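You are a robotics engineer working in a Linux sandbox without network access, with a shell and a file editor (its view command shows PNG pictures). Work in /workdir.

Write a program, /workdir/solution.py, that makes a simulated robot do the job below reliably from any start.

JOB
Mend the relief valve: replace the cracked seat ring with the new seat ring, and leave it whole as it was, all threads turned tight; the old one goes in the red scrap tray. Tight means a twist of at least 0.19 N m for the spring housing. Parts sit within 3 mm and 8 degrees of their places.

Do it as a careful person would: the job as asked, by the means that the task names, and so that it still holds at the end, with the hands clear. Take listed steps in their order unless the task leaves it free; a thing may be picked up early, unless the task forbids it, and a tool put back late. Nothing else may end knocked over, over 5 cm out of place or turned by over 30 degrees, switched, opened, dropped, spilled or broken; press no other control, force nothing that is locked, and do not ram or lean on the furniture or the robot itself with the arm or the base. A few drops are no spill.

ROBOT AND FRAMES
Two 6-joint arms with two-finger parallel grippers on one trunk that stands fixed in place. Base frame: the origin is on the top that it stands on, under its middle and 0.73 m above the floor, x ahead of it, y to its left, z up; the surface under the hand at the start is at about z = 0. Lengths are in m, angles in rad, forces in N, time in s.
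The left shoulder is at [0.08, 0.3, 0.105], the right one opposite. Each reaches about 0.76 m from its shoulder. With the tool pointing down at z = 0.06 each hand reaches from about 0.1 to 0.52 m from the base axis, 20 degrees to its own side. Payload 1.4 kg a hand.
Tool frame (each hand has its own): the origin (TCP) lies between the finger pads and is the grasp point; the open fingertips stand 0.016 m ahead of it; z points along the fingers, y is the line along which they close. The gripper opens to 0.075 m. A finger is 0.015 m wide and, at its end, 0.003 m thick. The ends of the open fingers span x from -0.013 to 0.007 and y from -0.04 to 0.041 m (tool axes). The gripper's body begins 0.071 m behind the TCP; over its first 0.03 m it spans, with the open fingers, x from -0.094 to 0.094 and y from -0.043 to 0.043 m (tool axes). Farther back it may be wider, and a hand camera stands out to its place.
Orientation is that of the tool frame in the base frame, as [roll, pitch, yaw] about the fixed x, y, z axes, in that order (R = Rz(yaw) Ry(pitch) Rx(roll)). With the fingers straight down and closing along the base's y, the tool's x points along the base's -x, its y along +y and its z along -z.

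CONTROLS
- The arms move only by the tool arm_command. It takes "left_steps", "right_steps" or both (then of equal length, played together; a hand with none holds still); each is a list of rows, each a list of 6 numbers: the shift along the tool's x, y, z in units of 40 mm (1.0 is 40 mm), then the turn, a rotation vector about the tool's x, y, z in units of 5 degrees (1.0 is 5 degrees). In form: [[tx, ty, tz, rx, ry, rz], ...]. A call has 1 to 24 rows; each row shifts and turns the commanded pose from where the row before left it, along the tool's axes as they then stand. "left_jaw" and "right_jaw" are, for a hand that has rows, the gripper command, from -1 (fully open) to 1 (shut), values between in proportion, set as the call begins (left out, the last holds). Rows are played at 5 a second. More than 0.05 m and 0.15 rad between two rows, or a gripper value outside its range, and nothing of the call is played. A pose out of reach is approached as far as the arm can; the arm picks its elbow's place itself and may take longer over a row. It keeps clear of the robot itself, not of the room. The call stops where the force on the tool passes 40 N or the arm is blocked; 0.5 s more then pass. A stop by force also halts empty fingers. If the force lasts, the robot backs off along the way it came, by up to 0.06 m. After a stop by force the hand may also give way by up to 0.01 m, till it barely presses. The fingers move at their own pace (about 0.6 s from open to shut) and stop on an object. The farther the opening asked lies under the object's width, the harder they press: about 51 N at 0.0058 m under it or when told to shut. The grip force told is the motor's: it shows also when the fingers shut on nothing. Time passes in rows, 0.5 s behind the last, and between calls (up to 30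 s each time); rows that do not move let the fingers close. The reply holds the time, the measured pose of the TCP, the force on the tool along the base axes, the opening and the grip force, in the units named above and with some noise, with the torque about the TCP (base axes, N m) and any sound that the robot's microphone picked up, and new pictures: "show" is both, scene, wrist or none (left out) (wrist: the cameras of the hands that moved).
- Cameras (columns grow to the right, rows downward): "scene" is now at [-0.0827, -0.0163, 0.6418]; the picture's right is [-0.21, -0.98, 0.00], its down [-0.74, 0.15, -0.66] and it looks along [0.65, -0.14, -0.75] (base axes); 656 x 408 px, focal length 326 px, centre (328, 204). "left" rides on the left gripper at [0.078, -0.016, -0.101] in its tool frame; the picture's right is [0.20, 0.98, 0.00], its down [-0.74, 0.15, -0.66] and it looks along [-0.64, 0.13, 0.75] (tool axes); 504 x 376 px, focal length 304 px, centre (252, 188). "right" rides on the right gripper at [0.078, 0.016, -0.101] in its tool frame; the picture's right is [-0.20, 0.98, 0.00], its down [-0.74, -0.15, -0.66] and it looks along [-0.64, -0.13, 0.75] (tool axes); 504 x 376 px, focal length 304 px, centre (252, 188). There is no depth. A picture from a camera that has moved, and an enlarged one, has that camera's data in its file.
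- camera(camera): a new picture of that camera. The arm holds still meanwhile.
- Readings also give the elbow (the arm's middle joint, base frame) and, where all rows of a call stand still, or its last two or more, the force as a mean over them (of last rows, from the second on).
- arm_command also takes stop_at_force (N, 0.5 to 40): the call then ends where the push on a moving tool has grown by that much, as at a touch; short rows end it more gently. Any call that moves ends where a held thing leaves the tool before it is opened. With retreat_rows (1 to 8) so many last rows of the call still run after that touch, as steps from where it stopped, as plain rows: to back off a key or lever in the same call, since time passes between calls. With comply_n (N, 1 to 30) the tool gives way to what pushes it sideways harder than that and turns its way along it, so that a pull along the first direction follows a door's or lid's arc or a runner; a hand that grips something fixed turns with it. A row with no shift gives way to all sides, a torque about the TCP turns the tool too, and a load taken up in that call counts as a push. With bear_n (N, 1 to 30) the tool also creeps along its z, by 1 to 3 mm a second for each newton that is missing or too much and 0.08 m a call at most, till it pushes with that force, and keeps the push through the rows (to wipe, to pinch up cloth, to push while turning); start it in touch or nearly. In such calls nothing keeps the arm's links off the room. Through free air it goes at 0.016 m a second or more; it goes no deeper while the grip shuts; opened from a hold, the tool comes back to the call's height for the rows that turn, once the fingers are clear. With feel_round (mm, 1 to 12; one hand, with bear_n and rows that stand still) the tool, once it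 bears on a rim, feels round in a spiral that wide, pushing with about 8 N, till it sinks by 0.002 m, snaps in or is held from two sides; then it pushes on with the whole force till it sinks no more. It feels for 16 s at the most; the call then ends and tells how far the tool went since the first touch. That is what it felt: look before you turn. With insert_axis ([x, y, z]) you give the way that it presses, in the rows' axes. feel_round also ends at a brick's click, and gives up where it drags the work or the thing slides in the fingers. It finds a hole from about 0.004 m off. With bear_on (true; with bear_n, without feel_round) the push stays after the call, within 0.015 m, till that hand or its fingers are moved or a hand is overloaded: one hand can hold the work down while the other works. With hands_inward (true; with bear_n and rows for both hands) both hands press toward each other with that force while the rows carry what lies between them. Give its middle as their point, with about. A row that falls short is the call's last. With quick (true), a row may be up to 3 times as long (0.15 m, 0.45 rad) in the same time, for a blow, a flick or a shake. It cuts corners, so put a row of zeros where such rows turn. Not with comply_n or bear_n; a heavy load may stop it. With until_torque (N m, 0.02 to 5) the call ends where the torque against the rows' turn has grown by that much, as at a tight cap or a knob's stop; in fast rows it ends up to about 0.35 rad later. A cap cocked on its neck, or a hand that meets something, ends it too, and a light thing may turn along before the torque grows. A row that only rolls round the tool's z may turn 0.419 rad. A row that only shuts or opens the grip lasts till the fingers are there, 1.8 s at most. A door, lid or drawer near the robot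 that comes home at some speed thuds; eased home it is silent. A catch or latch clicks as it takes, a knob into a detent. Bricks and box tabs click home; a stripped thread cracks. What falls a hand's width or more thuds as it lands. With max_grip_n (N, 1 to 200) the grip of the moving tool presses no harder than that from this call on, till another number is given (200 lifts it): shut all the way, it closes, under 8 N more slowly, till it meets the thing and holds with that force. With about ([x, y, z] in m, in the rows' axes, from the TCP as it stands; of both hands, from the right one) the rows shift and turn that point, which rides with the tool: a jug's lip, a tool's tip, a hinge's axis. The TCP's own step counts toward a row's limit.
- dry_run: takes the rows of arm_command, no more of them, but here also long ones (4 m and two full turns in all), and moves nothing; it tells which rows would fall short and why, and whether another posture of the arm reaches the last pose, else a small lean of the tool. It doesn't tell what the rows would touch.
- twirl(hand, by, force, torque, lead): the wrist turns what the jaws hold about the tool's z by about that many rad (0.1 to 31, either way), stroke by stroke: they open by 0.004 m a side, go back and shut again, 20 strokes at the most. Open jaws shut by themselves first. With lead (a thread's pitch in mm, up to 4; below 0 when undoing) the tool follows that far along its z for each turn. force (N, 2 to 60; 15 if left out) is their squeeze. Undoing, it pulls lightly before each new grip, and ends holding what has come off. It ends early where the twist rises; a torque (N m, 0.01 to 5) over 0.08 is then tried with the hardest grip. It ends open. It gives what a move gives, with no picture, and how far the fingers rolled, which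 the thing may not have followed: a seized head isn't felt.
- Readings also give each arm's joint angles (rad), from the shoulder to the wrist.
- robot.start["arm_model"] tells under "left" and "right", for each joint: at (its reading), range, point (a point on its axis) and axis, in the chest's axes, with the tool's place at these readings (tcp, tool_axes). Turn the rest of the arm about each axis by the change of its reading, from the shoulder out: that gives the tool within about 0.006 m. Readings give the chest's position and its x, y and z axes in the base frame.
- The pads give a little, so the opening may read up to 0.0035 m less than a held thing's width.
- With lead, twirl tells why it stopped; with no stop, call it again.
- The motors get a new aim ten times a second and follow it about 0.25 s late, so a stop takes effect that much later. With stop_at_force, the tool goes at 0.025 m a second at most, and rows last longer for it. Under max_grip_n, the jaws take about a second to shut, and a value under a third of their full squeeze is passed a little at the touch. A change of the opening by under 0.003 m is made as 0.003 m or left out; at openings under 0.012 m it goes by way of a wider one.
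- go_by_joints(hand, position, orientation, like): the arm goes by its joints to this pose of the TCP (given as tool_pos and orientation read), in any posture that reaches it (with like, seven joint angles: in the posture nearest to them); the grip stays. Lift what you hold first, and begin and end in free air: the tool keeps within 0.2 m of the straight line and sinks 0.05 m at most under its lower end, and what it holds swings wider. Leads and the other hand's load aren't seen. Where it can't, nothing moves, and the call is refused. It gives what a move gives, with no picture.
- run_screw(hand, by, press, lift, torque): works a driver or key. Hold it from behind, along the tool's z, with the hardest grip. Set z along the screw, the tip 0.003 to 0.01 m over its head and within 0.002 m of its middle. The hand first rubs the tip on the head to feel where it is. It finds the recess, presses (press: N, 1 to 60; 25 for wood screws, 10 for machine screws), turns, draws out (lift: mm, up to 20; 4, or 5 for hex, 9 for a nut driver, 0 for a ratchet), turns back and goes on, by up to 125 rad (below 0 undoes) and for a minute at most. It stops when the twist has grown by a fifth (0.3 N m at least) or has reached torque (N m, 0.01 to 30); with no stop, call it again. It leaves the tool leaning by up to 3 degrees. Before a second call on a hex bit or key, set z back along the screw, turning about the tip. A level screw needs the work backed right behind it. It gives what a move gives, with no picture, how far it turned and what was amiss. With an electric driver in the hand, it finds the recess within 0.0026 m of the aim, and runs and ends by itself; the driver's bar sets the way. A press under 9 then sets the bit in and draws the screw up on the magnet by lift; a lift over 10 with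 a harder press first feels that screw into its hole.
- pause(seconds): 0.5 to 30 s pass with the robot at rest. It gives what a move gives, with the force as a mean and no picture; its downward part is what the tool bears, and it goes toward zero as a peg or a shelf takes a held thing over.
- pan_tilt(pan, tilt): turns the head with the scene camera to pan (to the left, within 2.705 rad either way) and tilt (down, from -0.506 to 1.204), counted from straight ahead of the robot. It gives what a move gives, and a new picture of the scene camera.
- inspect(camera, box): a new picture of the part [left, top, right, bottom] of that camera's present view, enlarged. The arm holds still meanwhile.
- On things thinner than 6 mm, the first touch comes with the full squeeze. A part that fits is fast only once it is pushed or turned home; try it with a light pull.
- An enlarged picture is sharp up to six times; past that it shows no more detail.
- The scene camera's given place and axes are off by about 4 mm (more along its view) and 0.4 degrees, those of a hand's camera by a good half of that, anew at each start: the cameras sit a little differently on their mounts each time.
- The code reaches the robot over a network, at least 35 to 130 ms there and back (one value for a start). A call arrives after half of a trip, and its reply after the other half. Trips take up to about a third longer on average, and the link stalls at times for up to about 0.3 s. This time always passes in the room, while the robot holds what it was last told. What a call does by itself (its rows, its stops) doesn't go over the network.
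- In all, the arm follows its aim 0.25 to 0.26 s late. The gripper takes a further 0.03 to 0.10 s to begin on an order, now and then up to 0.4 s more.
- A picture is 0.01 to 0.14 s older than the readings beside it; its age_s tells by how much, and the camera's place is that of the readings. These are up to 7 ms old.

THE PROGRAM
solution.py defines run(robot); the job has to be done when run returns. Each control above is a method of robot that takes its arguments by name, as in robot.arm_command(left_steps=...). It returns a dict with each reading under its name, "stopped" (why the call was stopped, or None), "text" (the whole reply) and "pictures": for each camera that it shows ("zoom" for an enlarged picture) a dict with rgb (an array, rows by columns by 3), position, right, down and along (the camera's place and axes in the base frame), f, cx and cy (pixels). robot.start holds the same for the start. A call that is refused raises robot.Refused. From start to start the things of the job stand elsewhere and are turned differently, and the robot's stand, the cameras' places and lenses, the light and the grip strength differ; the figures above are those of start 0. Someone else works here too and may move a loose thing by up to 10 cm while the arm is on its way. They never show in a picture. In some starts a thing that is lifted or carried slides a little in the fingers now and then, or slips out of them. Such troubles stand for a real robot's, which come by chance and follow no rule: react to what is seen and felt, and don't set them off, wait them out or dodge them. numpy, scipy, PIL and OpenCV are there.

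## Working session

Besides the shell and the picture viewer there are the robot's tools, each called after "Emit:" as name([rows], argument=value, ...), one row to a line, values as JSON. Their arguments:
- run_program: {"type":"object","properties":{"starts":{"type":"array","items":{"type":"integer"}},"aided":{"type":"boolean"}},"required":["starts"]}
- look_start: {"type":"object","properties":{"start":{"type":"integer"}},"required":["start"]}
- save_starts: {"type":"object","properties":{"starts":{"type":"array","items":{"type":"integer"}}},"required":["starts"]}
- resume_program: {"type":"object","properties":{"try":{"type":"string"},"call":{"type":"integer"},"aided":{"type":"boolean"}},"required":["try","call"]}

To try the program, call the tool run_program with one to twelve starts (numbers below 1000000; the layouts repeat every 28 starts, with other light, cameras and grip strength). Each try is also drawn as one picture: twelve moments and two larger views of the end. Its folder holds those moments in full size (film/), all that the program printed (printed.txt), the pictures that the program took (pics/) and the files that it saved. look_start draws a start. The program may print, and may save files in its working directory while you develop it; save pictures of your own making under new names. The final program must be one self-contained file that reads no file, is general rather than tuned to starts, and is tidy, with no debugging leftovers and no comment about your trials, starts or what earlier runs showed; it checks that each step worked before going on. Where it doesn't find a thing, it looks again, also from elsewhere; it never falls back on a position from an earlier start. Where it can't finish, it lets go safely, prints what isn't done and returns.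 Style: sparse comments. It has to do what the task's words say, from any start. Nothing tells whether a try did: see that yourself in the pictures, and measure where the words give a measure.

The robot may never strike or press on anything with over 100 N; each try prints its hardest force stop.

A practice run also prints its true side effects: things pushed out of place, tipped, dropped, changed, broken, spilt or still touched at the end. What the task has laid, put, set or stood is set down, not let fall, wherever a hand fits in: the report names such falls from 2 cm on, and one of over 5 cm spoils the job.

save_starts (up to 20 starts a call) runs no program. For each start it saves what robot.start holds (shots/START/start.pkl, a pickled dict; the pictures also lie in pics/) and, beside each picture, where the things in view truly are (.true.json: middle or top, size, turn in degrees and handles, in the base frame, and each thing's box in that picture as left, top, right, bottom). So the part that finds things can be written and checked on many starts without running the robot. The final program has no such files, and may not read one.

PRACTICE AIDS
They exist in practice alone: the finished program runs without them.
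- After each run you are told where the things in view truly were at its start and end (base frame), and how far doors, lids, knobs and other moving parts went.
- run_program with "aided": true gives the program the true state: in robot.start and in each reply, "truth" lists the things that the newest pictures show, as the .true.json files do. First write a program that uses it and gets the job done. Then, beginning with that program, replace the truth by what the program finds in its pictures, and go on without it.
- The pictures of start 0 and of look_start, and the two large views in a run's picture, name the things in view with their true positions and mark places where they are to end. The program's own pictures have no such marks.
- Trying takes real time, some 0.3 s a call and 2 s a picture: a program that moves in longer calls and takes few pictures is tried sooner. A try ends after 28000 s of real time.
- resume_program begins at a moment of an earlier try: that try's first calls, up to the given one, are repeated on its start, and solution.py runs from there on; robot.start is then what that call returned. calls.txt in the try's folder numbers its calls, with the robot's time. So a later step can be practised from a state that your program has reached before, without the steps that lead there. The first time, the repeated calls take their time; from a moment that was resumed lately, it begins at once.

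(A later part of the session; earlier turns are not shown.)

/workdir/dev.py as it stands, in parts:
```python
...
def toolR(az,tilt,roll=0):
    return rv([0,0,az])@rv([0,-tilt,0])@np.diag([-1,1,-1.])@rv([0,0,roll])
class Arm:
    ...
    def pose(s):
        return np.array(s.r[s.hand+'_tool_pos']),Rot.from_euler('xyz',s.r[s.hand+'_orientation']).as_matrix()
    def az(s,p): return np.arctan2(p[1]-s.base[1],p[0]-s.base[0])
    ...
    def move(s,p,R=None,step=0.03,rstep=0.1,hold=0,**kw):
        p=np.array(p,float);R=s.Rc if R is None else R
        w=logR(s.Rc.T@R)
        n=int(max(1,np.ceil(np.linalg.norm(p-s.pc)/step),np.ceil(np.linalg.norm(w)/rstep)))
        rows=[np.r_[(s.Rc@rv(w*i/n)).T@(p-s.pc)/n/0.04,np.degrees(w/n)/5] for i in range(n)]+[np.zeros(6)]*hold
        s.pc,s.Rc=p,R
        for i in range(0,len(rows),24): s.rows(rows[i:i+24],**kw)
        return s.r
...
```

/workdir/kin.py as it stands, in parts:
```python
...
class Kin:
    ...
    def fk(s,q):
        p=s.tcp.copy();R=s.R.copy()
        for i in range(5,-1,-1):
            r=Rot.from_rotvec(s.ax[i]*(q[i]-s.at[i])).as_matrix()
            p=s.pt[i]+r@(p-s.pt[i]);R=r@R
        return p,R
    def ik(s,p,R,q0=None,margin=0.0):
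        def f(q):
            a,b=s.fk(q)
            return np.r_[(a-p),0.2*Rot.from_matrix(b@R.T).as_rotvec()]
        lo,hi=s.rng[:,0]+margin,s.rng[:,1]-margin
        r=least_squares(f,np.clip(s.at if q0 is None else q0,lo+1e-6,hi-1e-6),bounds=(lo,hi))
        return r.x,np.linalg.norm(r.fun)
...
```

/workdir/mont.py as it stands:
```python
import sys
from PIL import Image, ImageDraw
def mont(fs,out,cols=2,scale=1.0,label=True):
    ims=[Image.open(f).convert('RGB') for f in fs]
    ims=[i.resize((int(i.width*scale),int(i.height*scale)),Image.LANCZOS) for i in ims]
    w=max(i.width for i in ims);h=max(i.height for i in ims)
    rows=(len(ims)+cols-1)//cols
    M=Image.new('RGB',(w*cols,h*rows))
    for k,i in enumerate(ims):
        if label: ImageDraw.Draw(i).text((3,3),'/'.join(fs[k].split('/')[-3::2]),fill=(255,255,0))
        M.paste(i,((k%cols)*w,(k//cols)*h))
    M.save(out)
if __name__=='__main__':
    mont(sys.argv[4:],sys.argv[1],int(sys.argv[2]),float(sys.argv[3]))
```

```bash
cd /workdir; d=$(ls -d runs/* | tail -1); grep -v 'new seat' $d/printed.txt | sed 's/ q \[.*//' | cut -c1-200 | head -80; tail -3 $d/calls.txt; ls $d/pics/*.png;  python3 mont.py tmp/a.png 4 0.7 $(ls $d/pics/*.png | tail -n 20)
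```

```text
tilted t 224.0 p [0.3297 0.1794 0.1329] err mm [ 0.1   1.88 -1.98] rot deg [0.17 0.89 0.65] F [3.4, -0.5, 3.1] M [0.04, 0.12, 0.06] open 0.0748 0.0
grip t 226.2 p [0.3298 0.1794 0.1339] err mm [ 0.2   1.88 -0.98] rot deg [0.3  0.65 0.41] F [3.2, -0.7, 2.3] M [0.12, 0.06, 0.1] open 0.0444 27.2
lift t 227.6 p [0.3265 0.1802 0.1443] err mm [ -3.1    2.68 -12.58] rot deg [0.97 2.23 0.33] F [-0.3, 1.0, -5.6] M [-0.01, -0.09, -0.01] open 0.0442 26.7
   T {'name': 'spring housing', 'centre': [0.327, 0.181, 0.113], 'size': [0.045, 0.045, 0.093], 'yaw': 145.0, 'tilt': 0, 'foot_top_z': [0.066, 0.159]}
   T {'name': 'spring housing', 'centre': [0.327, 0.181, 0.113], 'size': [0.045, 0.045, 0.093], 'yaw': 145.0, 'tilt': 0, 'foot_top_z': [0.066, 0.159]}
lift t 229.0 p [0.3257 0.1803 0.1708] err mm [-3.9   2.78 -8.08] rot deg [0.75 1.76 0.33] F [-2.8, 1.5, -5.8] M [-0.02, -0.07, -0.03] open 0.0442 27.9
   T {'name': 'valve poppet', 'centre': [0.33, 0.18, 0.101], 'size': [0.028, 0.028, 0.063], 'yaw': -90.0, 'tilt': 0, 'foot_top_z': [0.069, 0.132]}
   T {'name': 'spring housing', 'centre': [0.326, 0.182, 0.139], 'size': [0.045, 0.045, 0.093], 'yaw': 145.0, 'tilt': 1, 'foot_top_z': [0.092, 0.186]}
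   T {'name': 'cracked seat ring', 'centre': [0.33, 0.18, 0.068], 'size': [0.025, 0.025, 0.012], 'yaw': -90.0, 'tilt': 0, 'foot_top_z': [0.062, 0.074]}
   T {'name': 'valve poppet', 'centre': [0.33, 0.18, 0.101], 'size': [0.028, 0.028, 0.063], 'yaw': -90.0, 'tilt': 0, 'foot_top_z': [0.069, 0.132]}
   T {'name': 'spring housing', 'centre': [0.326, 0.182, 0.139], 'size': [0.045, 0.045, 0.093], 'yaw': 145.0, 'tilt': 1, 'foot_top_z': [0.092, 0.186]}
   T {'name': 'cracked seat ring', 'centre': [0.33, 0.18, 0.068], 'size': [0.025, 0.025, 0.012], 'yaw': -90.0, 'tilt': 0, 'foot_top_z': [0.062, 0.074]}
lift t 230.4 p [0.3251 0.1807 0.1929] err mm [-4.5   3.18 -7.98] rot deg [0.66 1.56 0.33] F [-2.8, 1.5, -6.4] M [-0.02, -0.1, 0.02] open 0.0442 27.4
   T {'name': 'valve poppet', 'centre': [0.33, 0.18, 0.101], 'size': [0.028, 0.028, 0.063], 'yaw': -90.0, 'tilt': 0, 'foot_top_z': [0.069, 0.132]}
   T {'name': 'spring plate', 'centre': [0.33, 0.18, 0.086], 'size': [0.026, 0.026, 0.009], 'yaw': -90.0, 'tilt': 0, 'foot_top_z': [0.081, 0.09]}
   T {'name': 'valve spring', 'centre': [0.33, 0.18, 0.105], 'size': [0.023, 0.023, 0.035], 'yaw': -90.0, 'tilt': 0, 'foot_top_z': [0.087, 0.122]}
   T {'name': 'spring housing', 'centre': [0.326, 0.182, 0.162], 'size': [0.045, 0.045, 0.093], 'yaw': 145.0, 'tilt': 1, 'foot_top_z': [0.115, 0.209]}
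   T {'name': 'cracked seat ring', 'centre': [0.33, 0.18, 0.068], 'size': [0.025, 0.025, 0.012], 'yaw': -90.0, 'tilt': 0, 'foot_top_z': [0.062, 0.074]}
   T {'name': 'valve poppet', 'centre': [0.33, 0.18, 0.101], 'size': [0.028, 0.028, 0.063], 'yaw': -90.0, 'tilt': 0, 'foot_top_z': [0.069, 0.132]}
   T {'name': 'spring plate', 'centre': [0.33, 0.18, 0.086], 'size': [0.026, 0.026, 0.009], 'yaw': -90.0, 'tilt': 0, 'foot_top_z': [0.081, 0.09]}
   T {'name': 'valve spring', 'centre': [0.33, 0.18, 0.105], 'size': [0.023, 0.023, 0.035], 'yaw': -90.0, 'tilt': 0, 'foot_top_z': [0.087, 0.122]}
   T {'name': 'spring housing', 'centre': [0.326, 0.182, 0.162], 'size': [0.045, 0.045, 0.093], 'yaw': 145.0, 'tilt': 1, 'foot_top_z': [0.115, 0.209]}
   T {'name': 'cracked seat ring', 'centre': [0.33, 0.18, 0.068], 'size': [0.025, 0.025, 0.012], 'yaw': -90.0, 'tilt': 0, 'foot_top_z': [0.062, 0.074]}
lift t 231.8 p [0.3252 0.1812 0.2151] err mm [-4.4   3.68 -7.78] rot deg [0.66 1.56 0.33] F [-3.3, 2.1, -7.6] M [-0.04, -0.05, 0.01] open 0.0442 27.0
   T {'name': 'valve poppet', 'centre': [0.33, 0.18, 0.101], 'size': [0.028, 0.028, 0.063], 'yaw': -90.0, 'tilt': 0, 'foot_top_z': [0.069, 0.132]}
   T {'name': 'spring plate', 'centre': [0.33, 0.18, 0.086], 'size': [0.026, 0.026, 0.009], 'yaw': -90.0, 'tilt': 0, 'foot_top_z': [0.081, 0.09]}
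   T {'name': 'valve spring', 'centre': [0.33, 0.18, 0.105], 'size': [0.023, 0.023, 0.035], 'yaw': -90.0, 'tilt': 0, 'foot_top_z': [0.087, 0.122]}
   T {'name': 'spring housing', 'centre': [0.326, 0.182, 0.184], 'size': [0.045, 0.045, 0.093], 'yaw': 145.0, 'tilt': 1, 'foot_top_z': [0.137, 0.231]}
   T {'name': 'cracked seat ring', 'centre': [0.33, 0.18, 0.068], 'size': [0.025, 0.025, 0.012], 'yaw': -90.0, 'tilt': 0, 'foot_top_z': [0.062, 0.074]}
   T {'name': 'valve poppet', 'centre': [0.33, 0.18, 0.101], 'size': [0.028, 0.028, 0.063], 'yaw': -90.0, 'tilt': 0, 'foot_top_z': [0.069, 0.132]}
   T {'name': 'spring plate', 'centre': [0.33, 0.18, 0.086], 'size': [0.026, 0.026, 0.009], 'yaw': -90.0, 'tilt': 0, 'foot_top_z': [0.081, 0.09]}
   T {'name': 'valve spring', 'centre': [0.33, 0.18, 0.105], 'size': [0.023, 0.023, 0.035], 'yaw': -90.0, 'tilt': 0, 'foot_top_z': [0.087, 0.122]}
   T {'name': 'spring button', 'centre': [0.329, 0.18, 0.128], 'size': [0.026, 0.026, 0.018], 'yaw': -90.0, 'tilt': 0, 'foot_top_z': [0.119, 0.137]}
   T {'name': 'spring housing', 'centre': [0.326, 0.182, 0.184], 'size': [0.045, 0.045, 0.093], 'yaw': 145.0, 'tilt': 1, 'foot_top_z': [0.137, 0.231]}
   T {'name': 'cracked seat ring', 'centre': [0.33, 0.18, 0.068], 'size': [0.025, 0.025, 0.012], 'yaw': -90.0, 'tilt': 0, 'foot_top_z': [0.062, 0.074]}
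lift t 233.3 p [0.3266 0.1803 0.2379] err mm [-3.    2.78 -6.98] rot deg [0.64 1.5  0.33] F [-2.9, 2.4, -8.3] M [-0.07, -0.13, -0.03] open 0.0442 27.5
   T {'name': 'valve poppet', 'centre': [0.33, 0.18, 0.101], 'size': [0.028, 0.028, 0.063], 'yaw': -90.0, 'tilt': 0, 'foot_top_z': [0.069, 0.132]}
   T {'name': 'spring plate', 'centre': [0.33, 0.18, 0.086], 'size': [0.026, 0.026, 0.009], 'yaw': -90.0, 'tilt': 0, 'foot_top_z': [0.081, 0.09]}
   T {'name': 'valve spring', 'centre': [0.33, 0.18, 0.105], 'size': [0.023, 0.023, 0.035], 'yaw': -90.0, 'tilt': 0, 'foot_top_z': [0.087, 0.122]}
   T {'name': 'spring button', 'centre': [0.329, 0.18, 0.128], 'size': [0.026, 0.026, 0.018], 'yaw': -90.0, 'tilt': 0, 'foot_top_z': [0.119, 0.137]}
   T {'name': 'spring housing', 'centre': [0.327, 0.181, 0.206], 'size': [0.045, 0.045, 0.093], 'yaw': 145.0, 'tilt': 1, 'foot_top_z': [0.159, 0.253]}
   T {'name': 'cracked seat ring', 'centre': [0.33, 0.18, 0.068], 'size': [0.025, 0.025, 0.012], 'yaw': -90.0, 'tilt': 0, 'foot_top_z': [0.062, 0.074]}
   T {'name': 'valve poppet', 'centre': [0.33, 0.18, 0.101], 'size': [0.028, 0.028, 0.063], 'yaw': -90.0, 'tilt': 0, 'foot_top_z': [0.069, 0.132]}
   T {'name': 'spring plate', 'centre': [0.33, 0.18, 0.086], 'size': [0.026, 0.026, 0.009], 'yaw': -90.0, 'tilt': 0, 'foot_top_z': [0.081, 0.09]}
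   T {'name': 'valve spring', 'centre': [0.33, 0.18, 0.105], 'size': [0.023, 0.023, 0.035], 'yaw': -90.0, 'tilt': 0, 'foot_top_z': [0.087, 0.122]}
   T {'name': 'spring button', 'centre': [0.329, 0.18, 0.128], 'size': [0.026, 0.026, 0.018], 'yaw': -90.0, 'tilt': 0, 'foot_top_z': [0.119, 0.137]}
   T {'name': 'spring housing', 'centre': [0.327, 0.181, 0.206], 'size': [0.045, 0.045, 0.093], 'yaw': 145.0, 'tilt': 1, 'foot_top_z': [0.159, 0.254]}
   T {'name': 'cracked seat ring', 'centre': [0.33, 0.18, 0.068], 'size': [0.025, 0.025, 0.012], 'yaw': -90.0, 'tilt': 0, 'foot_top_z': [0.062, 0.074]}
away t 235.7 p [0.1998 0.1987 0.2383] err mm [-0.2 -1.3 -1.7] rot deg [ 0.3   1.27 -0.02] F [2.6, -1.0, 1.5] M [-0.05, -0.03, 0.06] open 0.0442 26.7
   T {'name': 'valve poppet', 'centre': [0.33, 0.18, 0.101], 'size': [0.028, 0.028, 0.063], 'yaw': -90.0, 'tilt': 0, 'foot_top_z': [0.069, 0.132]}
   T {'name': 'spring plate', 'centre': [0.33, 0.18, 0.086], 'size': [0.026, 0.026, 0.009], 'yaw': -90.0, 'tilt': 0, 'foot_top_z': [0.081, 0.09]}
   T {'name': 'valve spring', 'centre': [0.33, 0.18, 0.105], 'size': [0.023, 0.023, 0.035], 'yaw': -90.0, 'tilt': 0, 'foot_top_z': [0.087, 0.122]}
   T {'name': 'spring button', 'centre': [0.329, 0.18, 0.128], 'size': [0.026, 0.026, 0.018], 'yaw': -90.0, 'tilt': 0, 'foot_top_z': [0.119, 0.137]}
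   T {'name': 'spring housing', 'centre': [0.2, 0.199, 0.206], 'size': [0.045, 0.045, 0.093], 'yaw': 140.0, 'tilt': 1, 'foot_top_z': [0.16, 0.253]}
   T {'name': 'cracked seat ring', 'centre': [0.33, 0.18, 0.068], 'size': [0.025, 0.025, 0.012], 'yaw': -90.0, 'tilt': 0, 'foot_top_z': [0.062, 0.074]}
   T {'name': 'valve poppet', 'centre': [0.33, 0.18, 0.101], 'size': [0.028, 0.028, 0.063], 'yaw': -90.0, 'tilt': 0, 'foot_top_z': [0.069, 0.132]}
   T {'name': 'spring plate', 'centre': [0.33, 0.18, 0.086], 'size': [0.026, 0.026, 0.009], 'yaw': -90.0, 'tilt': 0, 'foot_top_z': [0.081, 0.09]}
   T {'name': 'valve spring', 'centre': [0.33, 0.18, 0.105], 'size': [0.023, 0.023, 0.035], 'yaw': -90.0, 'tilt': 0, 'foot_top_z': [0.087, 0.122]}
   T {'name': 'spring button', 'centre': [0.329, 0.18, 0.128], 'size': [0.026, 0.026, 0.018], 'yaw': -90.0, 'tilt': 0, 'foot_top_z': [0.119, 0.137]}
   T {'name': 'spring housing', 'centre': [0.2, 0.199, 0.206], 'size': [0.045, 0.045, 0.093], 'yaw': 140.0, 'tilt': 1, 'foot_top_z': [0.16, 0.253]}
   T {'name': 'cracked seat ring', 'centre': [0.33, 0.18, 0.068], 'size': [0.025, 0.025, 0.012], 'yaw': -90.0, 'tilt': 0, 'foot_top_z': [0.062, 0.074]}
 t 241.8 p [0.3076 0.1349 0.1176] err mm [ 2.1131 -1.5212  7.6   ] rot deg [ 0.12 -0.15 -0.51] F [3.1, 5.3, 3.0] M [-0.13, 0.08, -0.07] open 0.075 0.2
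   T {'name': 'valve poppet', 'centre': [0.33, 0.18, 0.101], 'size': [0.028, 0.028, 0.063], 'yaw': -90.0, 'tilt': 0, 'foot_top_z': [0.069, 0.132]}
   T {'name': 'spring plate', 'centre': [0.33, 0.18, 0.086], 'size': [0.026, 0.026, 0.009], 'yaw': -90.0, 'tilt': 0, 'foot_top_z': [0.081, 0.09]}
   T {'name': 'valve spring', 'centre': [0.33, 0.18, 0.105], 'size': [0.023, 0.023, 0.035], 'yaw': -90.0, 'tilt': 0, 'foot_top_z': [0.087, 0.122]}
   T {'name': 'spring button', 'centre': [0.329, 0.18, 0.128], 'size': [0.026, 0.026, 0.018], 'yaw': -90.0, 'tilt': 0, 'foot_top_z': [0.119, 0.137]}
   T {'name': 'spring housing', 'centre': [0.199, 0.199, 0.206], 'size': [0.045, 0.045, 0.093], 'yaw': 140.0, 'tilt': 1, 'foot_top_z': [0.159, 0.253]}
   T {'name': 'cracked seat ring', 'centre': [0.33, 0.18, 0.068], 'size': [0.025, 0.025, 0.012], 'yaw': -90.0, 'tilt': 0, 'foot_top_z': [0.062, 0.074]}
141 241.9 s inspect
142 241.9 s inspect
143 242.0 s inspect
runs/007_start1/pics/153_left.png
runs/007_start1/pics/153_scene.png
runs/007_start1/pics/158_left.png
runs/007_start1/pics/159_left.png
runs/007_start1/pics/160_left.png
runs/007_start1/pics/161_zoom.png
runs/007_start1/pics/162_left.png
runs/007_start1/pics/163_zoom.png
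runs/007_start1/pics/164_left.png
runs/007_start1/pics/165_zoom.png
runs/007_start1/pics/166_left.png
runs/007_start1/pics/168_zoom.png
runs/007_start1/pics/169_left.png
runs/007_start1/pics/170_zoom.png
runs/007_start1/pics/171_left.png
runs/007_start1/pics/171_scene.png
runs/007_start1/pics/172_zoom.png
runs/007_start1/pics/175_right.png
runs/007_start1/pics/175_scene.png
runs/007_start1/pics/176_zoom.png
runs/007_start1/pics/177_zoom.png
runs/007_start1/pics/178_zoom.png
```

View /workdir/tmp/a.png

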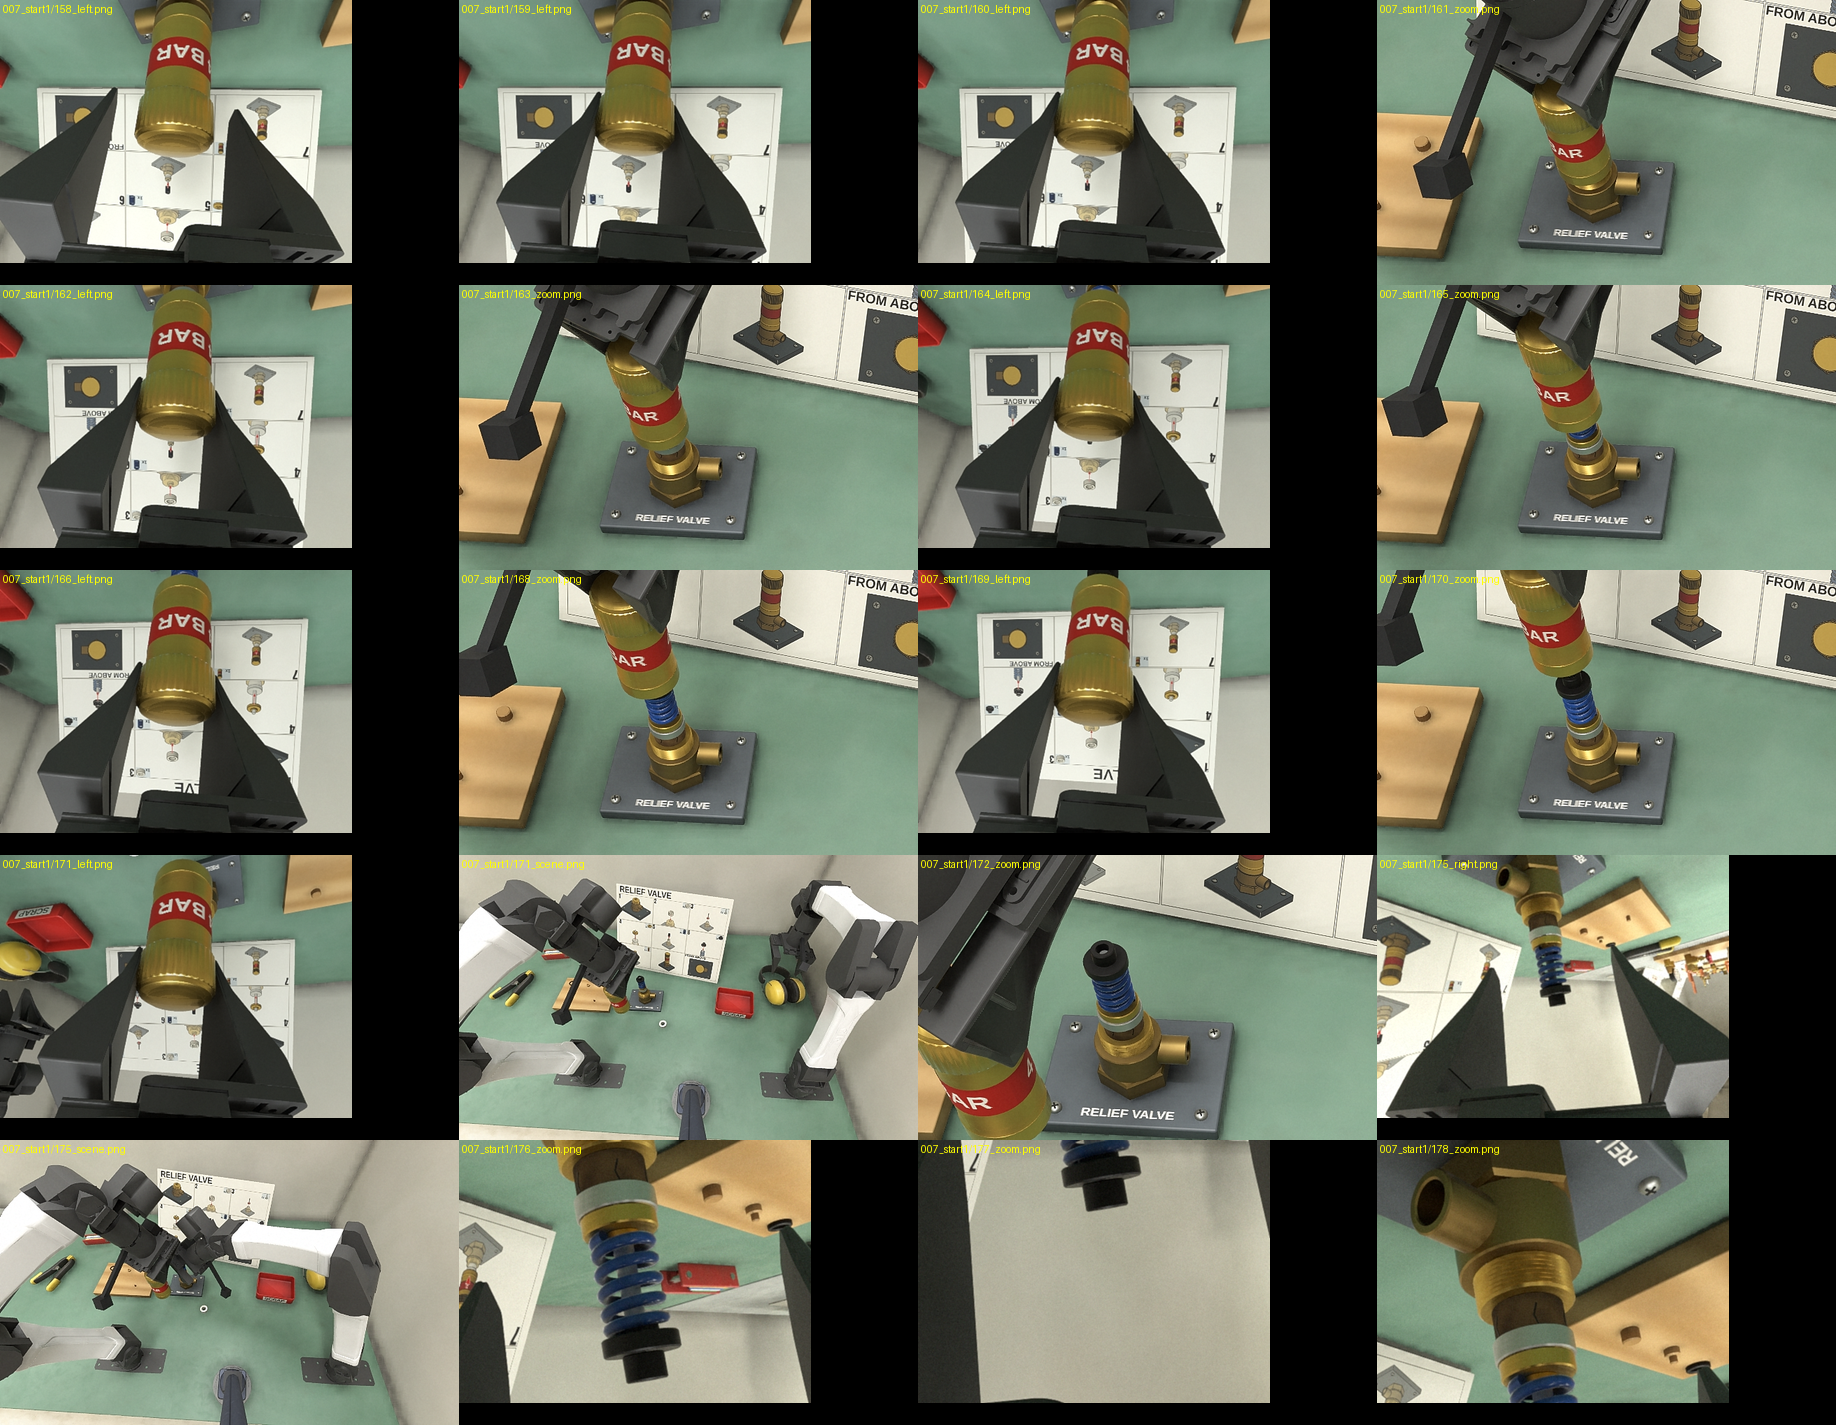

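```bash
cd /workdir; cat > solution.py <<'EOF'
import sys,os
sys.path.insert(0,'/workdir')
from dev import *
from kin import Kin
def run(robot):
    log=[]
    rng=np.random.default_rng(0)
    for hand,P in (('left',[0.25,0.22,0.2]),('right',[0.3,-0.15,0.16])):
        a=Arm(robot,hand);k=Kin(robot.start,hand)
        P=np.array(P)
        a.move(a.pc+[-0.05,0,0.06],toolR(0,0.4))
        a.move(P,toolR(a.az(P),0.5))
        q0,_=k.ik(a.pc,a.Rc)
        def cmd(q,tag,**kw):
            a.move(*k.fk(q),**kw)
            p,R=a.pose()
            log.append((hand,tag,q.copy(),k.ik(p,R,q)[0],p,R,a.r[hand+'_joint angles'],a.r[hand+'_ft_force'],a.r[hand+'_moment']))
        q=q0.copy()
        st=np.array([0.002,0.003,0.003,0.004,0.004,0.004])
        for sgn,n in ((1,10),(-1,16),(1,14)):
            for i in range(n):
                q=q+sgn*st;cmd(q,'ramp')
        for i in range(3): cmd(q,'hold',hold=3)
        for i in range(16):
            cmd(q0+rng.normal(size=6)*st*5,'rand')
    pickle.dump(log,open('log.pkl','wb'))
EOF
```

```text
(no output)
```

Emit:
run_program(starts=[2,3])

```text
start 2: the program ran to its end; ended at 103 s after 122 calls; force stops 0; side effects: none; picture: runs/008_start2/film.png
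truly, at the start (base frame, m): new seat ring middle [0.237, -0.038, 0.006], turned -57.0 degrees; spring housing middle [0.33, -0.02, 0.097], turned -90.0 degrees; scrap top [0.356, -0.222, 0.004], turned -104.0 degrees; red scrap tray middle [0.356, -0.222, 0.018], turned -104.0 degrees; small parts board middle [0.34, 0.2, 0.015], turned -90.0 degrees; hex key set middle [0.54, 0.4, 0.014], turned -80.0 degrees; spring clamp middle [0.369, 0.5, 0.012], turned -20.0 degrees; ear defenders middle [0.42, -0.51, 0.041], turned -78.0 degrees; relief valve leaflet middle [0.592, -0.131, 0.133], turned -91.0 degrees; air silencer middle [0.35, 0.705, 0.044], turned -90.0 degrees; wheel valve middle [0.261, 0.713, 0.045], turned -98.0 degrees
truly, at the end (base frame, m): new seat ring middle [0.237, -0.038, 0.006], turned -57.0 degrees; spring housing middle [0.33, -0.02, 0.097], turned -90.0 degrees; scrap top [0.356, -0.222, 0.004], turned -104.0 degrees; red scrap tray middle [0.356, -0.222, 0.018], turned -104.0 degrees; small parts board middle [0.34, 0.2, 0.015], turned -90.0 degrees; relief valve leaflet middle [0.592, -0.131, 0.133], turned -91.0 degrees; spring clamp middle [0.369, 0.5, 0.012], turned -20.0 degrees; hex key set middle [0.54, 0.4, 0.014], turned -80.0 degrees; ear defenders middle [0.42, -0.51, 0.041], turned -78.0 degrees

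start 3: the program ran to its end; ended at 106 s after 122 calls; force stops 0; side effects: none; picture: runs/008_start3/film.png
truly, at the start (base frame, m): new seat ring middle [0.262, 0.027, 0.006], turned 68.0 degrees; spring housing middle [0.33, 0.18, 0.097], turned -90.0 degrees; scrap top [0.372, -0.132, 0.004], turned -67.0 degrees; ear defenders middle [0.42, -0.31, 0.041], turned -78.0 degrees; small parts board middle [0.34, 0.4, 0.015], turned -90.0 degrees; red scrap tray middle [0.372, -0.132, 0.018], turned -67.0 degrees; relief valve leaflet middle [0.604, 0.085, 0.133], turned -85.0 degrees; hex key set middle [0.54, 0.6, 0.014], turned -80.0 degrees; spring clamp middle [0.369, 0.7, 0.012], turned -20.0 degrees
truly, at the end (base frame, m): new seat ring middle [0.262, 0.027, 0.006], turned 68.0 degrees; spring housing middle [0.33, 0.18, 0.097], turned -90.0 degrees; scrap top [0.372, -0.132, 0.004], turned -67.0 degrees; red scrap tray middle [0.372, -0.132, 0.018], turned -67.0 degrees; ear defenders middle [0.42, -0.31, 0.041], turned -78.0 degrees; small parts board middle [0.34, 0.4, 0.015], turned -90.0 degrees; relief valve leaflet middle [0.604, 0.085, 0.133], turned -85.0 degrees
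```

```bash
cd /workdir; cat > tmp/pl.py <<'EOF'
import pickle,sys,numpy as np,glob
np.set_printoptions(precision=1,suppress=True,linewidth=170,floatmode='fixed')
for d in sorted(glob.glob('runs/*'))[-2:]:
    L=pickle.load(open(d+'/log.pkl','rb'))
    print(d)
    prev=None
    for l in L[:59] if d.endswith('2') else L[59:]:
        if prev is not None:
            print(l[0][0],l[1],'e',' '.join('%6.1f'%x for x in (l[2]-l[3])*1e3),' d',' '.join('%6.1f'%x for x in (l[3]-prev)*1e3))
        prev=l[3]
EOF
python3 tmp/pl.py; python3 -c "import matplotlib; print(matplotlib.__version__)"
```

```text
runs/008_start2
l ramp e    2.5    2.0    7.2    8.7    4.7    4.9  d   -4.9   -0.6    2.5    3.1   -2.9   -1.7
l ramp e    1.9    1.3   10.4    5.3    6.6    4.9  d    2.6    3.7   -0.1    7.5    2.1    4.1
l ramp e    0.5    4.1    6.5    7.3    4.1    5.9  d    3.3    0.2    6.9    2.0    6.5    3.0
l ramp e    0.7    6.5    6.7   10.6    2.5    6.5  d    1.8    0.6    2.8    0.7    5.7    3.4
l ramp e    3.4    4.5    5.9    8.4    8.5   10.1  d   -0.6    5.1    3.8    6.1   -2.0    0.4
l ramp e    2.3   -0.7    7.6    5.7    6.1    8.5  d    3.1    8.1    1.3    6.7    6.4    5.6
l ramp e    4.7    2.9    6.6    8.1    6.1   10.1  d   -0.4   -0.5    4.0    1.6    4.0    2.4
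l ramp e    0.9    5.0    4.8    8.4    3.8    4.1  d    5.8    0.8    4.8    3.7    6.3    9.9
l ramp e   -3.2    6.5    7.2   11.2    0.4    2.6  d    6.0    1.5    0.6    1.2    7.4    5.6
l ramp e   -2.0    1.0    3.5    6.5   -0.2    1.4  d   -3.2    2.4    0.7    0.7   -3.4   -2.8
l ramp e   -3.6   -1.5    0.8    2.7   -4.9   -4.0  d   -0.4   -0.4   -0.4   -0.1    0.7    1.4
l ramp e   -4.1   -4.7   -2.0   -1.2   -6.1   -8.5  d   -1.5    0.2   -0.1   -0.2   -2.8    0.4
l ramp e   -3.2   -6.4   -3.9   -6.4   -6.5   -4.3  d   -2.9   -1.4   -1.1    1.2   -3.6   -8.1
l ramp e   -2.5   -7.2   -5.4   -8.8   -6.2   -3.1  d   -2.7   -2.2   -1.4   -1.6   -4.2   -5.3
l ramp e   -1.0   -2.7  -10.8   -6.9   -7.0   -3.8  d   -3.4   -7.5    2.3   -5.9   -3.2   -3.2
l ramp e   -3.2   -4.0  -12.0  -11.2   -8.4   -4.4  d    0.2   -1.7   -1.7    0.4   -2.6   -3.5
l ramp e    3.1   -4.1  -12.1  -11.9   -0.8   -2.6  d   -8.3   -2.9   -2.9   -3.4  -11.6   -5.8
l ramp e   -3.0   -2.9  -15.0   -8.2   -8.3   -9.3  d    4.1   -4.2   -0.1   -7.7    3.5    2.7
l ramp e    0.6   -5.0  -12.0  -12.0   -4.0   -4.8  d   -5.6   -1.0   -6.0   -0.2   -8.3   -8.6
l ramp e    0.1   -4.5  -10.1  -12.4   -6.4   -5.6  d   -1.5   -3.5   -4.9   -3.6   -1.6   -3.2
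l ramp e   -4.1   -7.2  -12.0  -10.8  -11.5  -11.6  d    2.2   -0.2   -1.1   -5.7    1.1    2.0
l ramp e   -3.6   -2.0  -13.2   -6.9   -6.3   -4.6  d   -2.5   -8.3   -1.8   -7.9   -9.2  -11.0
l ramp e   -4.6   -4.8   -9.6  -10.6   -8.7   -6.0  d   -1.0   -0.1   -6.6   -0.3   -1.5   -2.6
l ramp e   -5.5   -6.7   -9.6  -11.8  -11.1   -7.4  d   -1.1   -1.1   -3.1   -2.8   -1.6   -2.6
l ramp e   -4.8   -5.2   -9.0  -12.0  -10.1   -6.6  d   -2.7   -4.5   -3.6   -3.8   -5.1   -4.8
l ramp e   -4.2   -1.7   -6.5   -5.9   -9.2   -4.6  d    1.4   -0.5    0.5   -2.1    3.2    2.0
l ramp e    4.3    0.2   -3.4   -1.0    2.0    1.5  d   -6.5    1.1   -0.1   -0.9   -7.3   -2.1
l ramp e    2.9    3.4   -1.0    3.4    2.3    2.6  d    3.4   -0.3    0.6   -0.4    3.7    2.9
l ramp e    1.7    5.5    2.3    6.1    0.6    3.8  d    3.2    0.9   -0.3    1.3    5.7    2.8
l ramp e    3.9    8.1    4.0    8.9    4.2    3.7  d   -0.2    0.5    1.3    1.2    0.5    4.1
l ramp e    4.8    1.9    4.9    4.2    5.5    6.9  d    1.1    9.2    2.1    8.7    2.7    0.8
l ramp e    7.2    4.1    7.3    8.6   10.7    9.5  d   -0.4    0.8    0.6   -0.4   -1.2    1.4
l ramp e    5.3    1.0    7.7    5.2    8.5   11.8  d    3.9    6.1    2.6    7.3    6.2    1.6
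l ramp e    4.0    3.8    5.8    7.4    5.9   13.0  d    3.2    0.2    4.9    1.8    6.6    2.8
l ramp e    3.7    3.8    7.1   11.1    4.9   11.3  d    2.4    3.0    1.7    0.3    5.0    5.6
l ramp e    3.9    3.7    7.8   10.3    7.0    7.5  d    1.7    3.1    2.3    4.7    1.9    7.8
l ramp e    5.8    2.1   11.3    5.4    9.9    6.9  d    0.1    4.6   -0.5    9.0    1.1    4.6
l ramp e    4.3    6.2    4.6    9.9    8.6    5.9  d    3.5   -1.0    9.7   -0.5    5.3    5.0
l ramp e    3.6    7.8    2.7   11.0    7.3    6.4  d    2.7    1.4    4.9    2.9    5.4    3.4
l hold e    3.1    7.8    2.3   11.4    7.0    6.0  d    0.5    0.0    0.4   -0.4    0.2    0.5
l hold e    2.9    8.1    2.2   11.3    6.9    5.7  d    0.2   -0.3    0.2    0.2    0.1    0.2
l hold e    2.9    8.2    1.7   11.6    6.9    5.7  d    0.0   -0.1    0.5   -0.4    0.0    0.0
l rand e   -6.4  -10.3   -9.7  -11.3  -10.1   -6.7  d   -5.5   -7.5   -3.1   -7.0  -25.7  -12.3
l rand e    1.6    1.6   -6.9  -13.3   -7.8  -10.0  d    3.8    4.3  -22.9  -25.4   -4.0   -3.1
l rand e   -0.9   -7.9  -11.3   -2.4   -2.5   -6.8  d  -33.8   -8.0   -3.7   -0.2   -3.7  -10.4
l rand e    6.3    7.3    5.7    4.1   -5.8    1.0  d   20.2    3.7   -0.2   35.4    0.9    5.5
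l rand e    2.2   -7.1   -2.3  -12.7   -2.8   -3.2  d    9.0    0.2   -1.2  -29.0    1.1    1.7
l rand e   -4.5   -1.5    5.7    4.1    3.4   -1.1  d  -12.4  -10.2    0.8   12.5    7.3    0.6
l rand e    1.1    1.1    7.1   10.0   -5.9   10.5  d   -2.1   -1.4   12.7   13.2  -20.2   11.6
l rand e   -0.6    6.9   -1.7   -7.4    2.9    0.4  d   21.7    7.8    1.0  -18.8   45.6   19.1
l rand e    4.7    5.9   -0.2  -10.9   -5.6   -3.8  d   -0.8    9.0   -0.1  -14.4  -20.7  -21.9
l rand e   -8.7   -6.3    1.8    5.8  -11.6  -10.4  d  -17.4   -1.5   -0.9   21.4  -17.6  -19.8
l rand e   -2.0   -2.6    9.7   -9.5    8.8   -2.2  d    1.8  -27.2   11.7   -8.6    9.8   -0.1
l rand e   -1.6    5.2  -10.0  -11.9    0.8    1.1  d   19.8   29.6    3.1  -31.8    2.5   15.6
l rand e   -5.4   -1.0    6.6    3.2   -9.2    1.8  d   -2.0  -22.9    1.2    2.6   -4.3    4.2
l rand e    0.6    8.6  -14.2    7.7    1.1   -8.4  d  -15.5   29.7   -3.7    9.2   -4.6  -30.3
l rand e  -10.7  -11.5   -7.3    6.3  -11.2   -1.3  d   -1.9   -0.5   -1.0   40.0    4.7   48.6
l rand e   -0.7    4.0   -9.7   -8.8    6.7   -3.9  d   -0.2   -1.3  -12.9  -25.6    2.2  -10.6
runs/008_start3
r ramp e    2.1   -0.7    6.7   -1.0    5.6    4.5  d    5.5    0.4    0.8    1.9    9.4    0.5
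r ramp e    4.9    3.5    5.0    4.5   10.7    6.6  d   -0.8   -1.2    4.7   -1.5   -1.2    2.0
r ramp e    5.6    4.6    7.6    4.8    8.1    7.7  d    1.2    1.9    0.5    3.7    6.6    2.9
r ramp e   -0.4    7.1    4.9    7.7    1.7    0.9  d    8.1    0.5    5.6    1.1   10.4   10.8
r ramp e    5.4    8.5    6.4    8.9   11.1    7.3  d   -3.8    1.6    1.5    2.7   -5.4   -2.4
r ramp e    5.4    9.4    4.9    9.4    9.5    7.7  d    1.9    2.1    4.5    3.5    5.5    3.6
r ramp e    6.4    9.4    7.6    9.5    9.5    7.1  d    1.0    3.0    0.3    3.9    4.0    4.6
r ramp e    5.7    7.6    5.3   11.5    9.3    7.6  d    2.7    4.8    5.3    2.1    4.3    3.5
r ramp e    5.6   10.6    4.1   10.5   11.8    7.8  d    2.1   -0.0    4.2    4.9    1.4    3.8
r ramp e    4.9    6.8   -0.7    4.2    9.5    4.9  d   -1.3    0.8    1.8    2.3   -1.7   -1.1
r ramp e    4.6    2.7   -2.1   -1.1    6.4    0.5  d   -1.6    1.2   -1.5    1.3   -0.9    0.4
r ramp e   -0.4    0.3   -5.5   -4.5   -0.0   -4.4  d    3.0   -0.7    0.3   -0.6    2.4    0.9
r ramp e   -0.5   -2.6   -8.2   -6.7   -0.2   -2.0  d   -2.0   -0.1   -0.2   -1.9   -3.8   -6.4
r ramp e   -2.3   -6.9   -9.0   -8.6   -5.6   -2.2  d   -0.1    1.3   -2.3   -2.1    1.4   -3.8
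r ramp e   -0.6   -9.2   -9.8  -11.2   -3.6   -3.7  d   -3.7   -0.7   -2.1   -1.4   -6.0   -2.5
r ramp e   -2.5   -8.5  -12.0  -11.7   -6.4   -4.8  d   -0.1   -3.7   -0.8   -3.6   -1.1   -2.9
r ramp e   -5.2  -11.3   -4.6  -13.3  -11.6   -6.6  d    0.7   -0.2  -10.5   -2.3    1.2   -2.2
r ramp e   -6.2  -11.7   -7.3  -12.2  -12.9   -8.8  d   -1.0   -2.7   -0.2   -5.1   -2.8   -1.8
r ramp e   -7.6  -10.1   -9.1  -13.0  -14.9   -8.6  d   -0.7   -4.6   -1.3   -3.2   -2.0   -4.2
r ramp e   -2.9   -9.1  -11.1  -11.8   -7.4   -7.5  d   -6.6   -4.0   -1.0   -5.1  -11.5   -5.1
r ramp e   -6.2   -8.3  -11.4  -11.3  -13.7   -8.2  d    1.2   -3.8   -2.8   -4.5    2.3   -3.4
r ramp e   -6.1  -10.7  -11.6  -10.7  -15.7   -8.5  d   -2.1   -0.6   -2.8   -4.7   -1.9   -3.6
r ramp e   -2.9   -9.4  -11.2  -11.4   -9.0   -9.8  d   -5.2   -4.4   -3.4   -3.2  -10.8   -2.7
r ramp e   -2.0   -9.8   -8.5  -13.8   -6.5   -2.6  d   -2.9   -2.5   -5.7   -1.6   -6.5  -11.2
r ramp e   -2.0  -11.5   -7.4  -14.3   -8.3   -3.2  d   -2.0   -1.3   -4.1   -3.5   -2.2   -3.4
r ramp e   -0.0   -5.9   -4.1   -9.2   -4.3    0.7  d    0.1   -2.6   -0.3   -1.0   -0.0    0.1
r ramp e    2.5   -3.0   -1.0   -5.2   -0.0    5.2  d   -0.6    0.1   -0.1   -0.0   -0.3   -0.5
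r ramp e    2.6    0.2    1.4   -0.8    1.0    7.5  d    1.9   -0.2    0.6   -0.4    3.0    1.7
r ramp e    2.9    2.8    3.4    2.7    4.6    5.8  d    1.6    0.4    1.0    0.5    0.4    5.7
r ramp e    3.6    4.5    6.8    5.6    5.9    6.9  d    1.3    1.3   -0.4    1.1    2.7    2.8
r ramp e    6.4    6.0    8.2    7.7   11.2    9.8  d   -0.7    1.5    1.7    1.9   -1.3    1.1
r ramp e    4.5    8.8    7.6    8.6    6.1    8.7  d    3.9    0.2    3.6    3.1    9.2    5.1
r ramp e    5.4    7.0    7.3    9.8    9.3    7.4  d    1.1    4.8    3.3    2.8    0.8    5.3
r ramp e    5.0    7.7    5.6   12.7    8.0    7.6  d    2.4    2.2    4.7    1.1    5.3    3.9
r ramp e    4.0    6.6   10.6    7.8    5.3    6.2  d    3.0    4.2   -2.0    8.9    6.7    5.3
r ramp e    3.5    9.7    8.3    9.8    6.3    6.2  d    2.5   -0.1    5.3    1.9    3.0    4.0
r ramp e    5.8    7.1   10.6    6.1    9.2    9.5  d   -0.3    5.6    0.7    7.8    1.1    0.7
r ramp e    0.7   10.2    6.7    6.7    6.3    5.3  d    7.0   -0.0    6.9    3.3    6.8    8.2
r ramp e    4.1   11.3    3.6    7.7    9.5    6.8  d   -1.4    1.9    6.1    3.1    0.9    2.5
r hold e    3.9   11.7    2.5    8.4    9.4    6.6  d    0.2   -0.4    1.1   -0.7    0.1    0.2
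r hold e    3.9   11.7    2.1    8.7    9.4    6.6  d    0.0   -0.0    0.4   -0.4    0.0    0.0
r hold e    3.7   10.2    3.3    7.0    9.4    6.4  d    0.2    1.5   -1.2    1.7    0.0    0.2
r rand e   -4.1  -12.1  -12.4  -13.7   -7.8   -5.2  d   -6.5  -10.5  -28.4  -39.3   -4.8   -0.6
r rand e   -2.3   -6.5   11.9   -9.9  -10.0   -2.0  d   -5.1  -12.9    8.9   -1.4  -22.1  -10.6
r rand e   -5.5   12.4   -7.6    3.6   -0.3   -7.3  d  -17.6    3.1   -2.3   14.3    3.0   -3.0
r rand e    8.0   -3.7    6.9   13.2    8.1    4.0  d   15.9   -1.1   15.6    2.7   10.0    7.9
r rand e    4.6    7.6  -12.0   -7.3   -4.7   -3.4  d    4.3   12.7   -1.3  -22.5   -6.8  -31.4
r rand e   -5.1   -0.8  -12.5   -0.9   -5.2    5.5  d  -12.4   -0.4   -9.1    1.6  -17.6   11.9
r rand e    5.3    6.2   -4.5    7.4    7.9    4.0  d    7.4    9.0    0.2   33.1   35.8   19.1
r rand e   -0.2    2.4    0.4   -6.9   -2.2   -4.5  d  -21.7    2.4    0.4    2.0  -10.6   -6.9
r rand e    9.7  -14.6   -3.6  -14.7   -3.4    5.4  d   17.0   -6.8  -29.6   -2.9  -22.3    4.1
r rand e    4.2   -5.5   10.5  -15.7    7.9   -5.2  d   -0.6   -2.4    1.8   -7.0    4.5  -40.7
r rand e    5.4   -8.3    6.1  -19.1    7.5    3.8  d    4.7   -0.0   -0.7  -34.3   10.8   14.8
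r rand e    0.8   -9.6   12.2    9.5   -0.9    2.1  d   -3.7   -0.7   39.0   18.4   -0.1  -22.1
r rand e   10.0    7.6    0.3    7.8   11.9   11.4  d   12.6    0.1    0.6    3.6    3.8   27.9
r rand e    1.7   -9.5   -9.6    5.1   -4.5    0.1  d   -2.1    1.0  -28.2   22.3  -40.7   -0.9
r rand e    0.7  -13.0   16.0  -12.4    8.8    8.4  d   -7.1   -9.8    5.7   -7.1   16.7    6.9
r rand e   -5.7    7.3    9.1  -15.2   -9.9  -10.2  d    3.7   16.1    3.1   -2.7  -11.5  -18.0Traceback (most recent call last):
  File "<string>", line 1, in <module>
    import matplotlib; print(matplotlib.__version__)
    ^^^^^^^^^^^^^^^^^
ModuleNotFoundError: No module named 'matplotlib'
```

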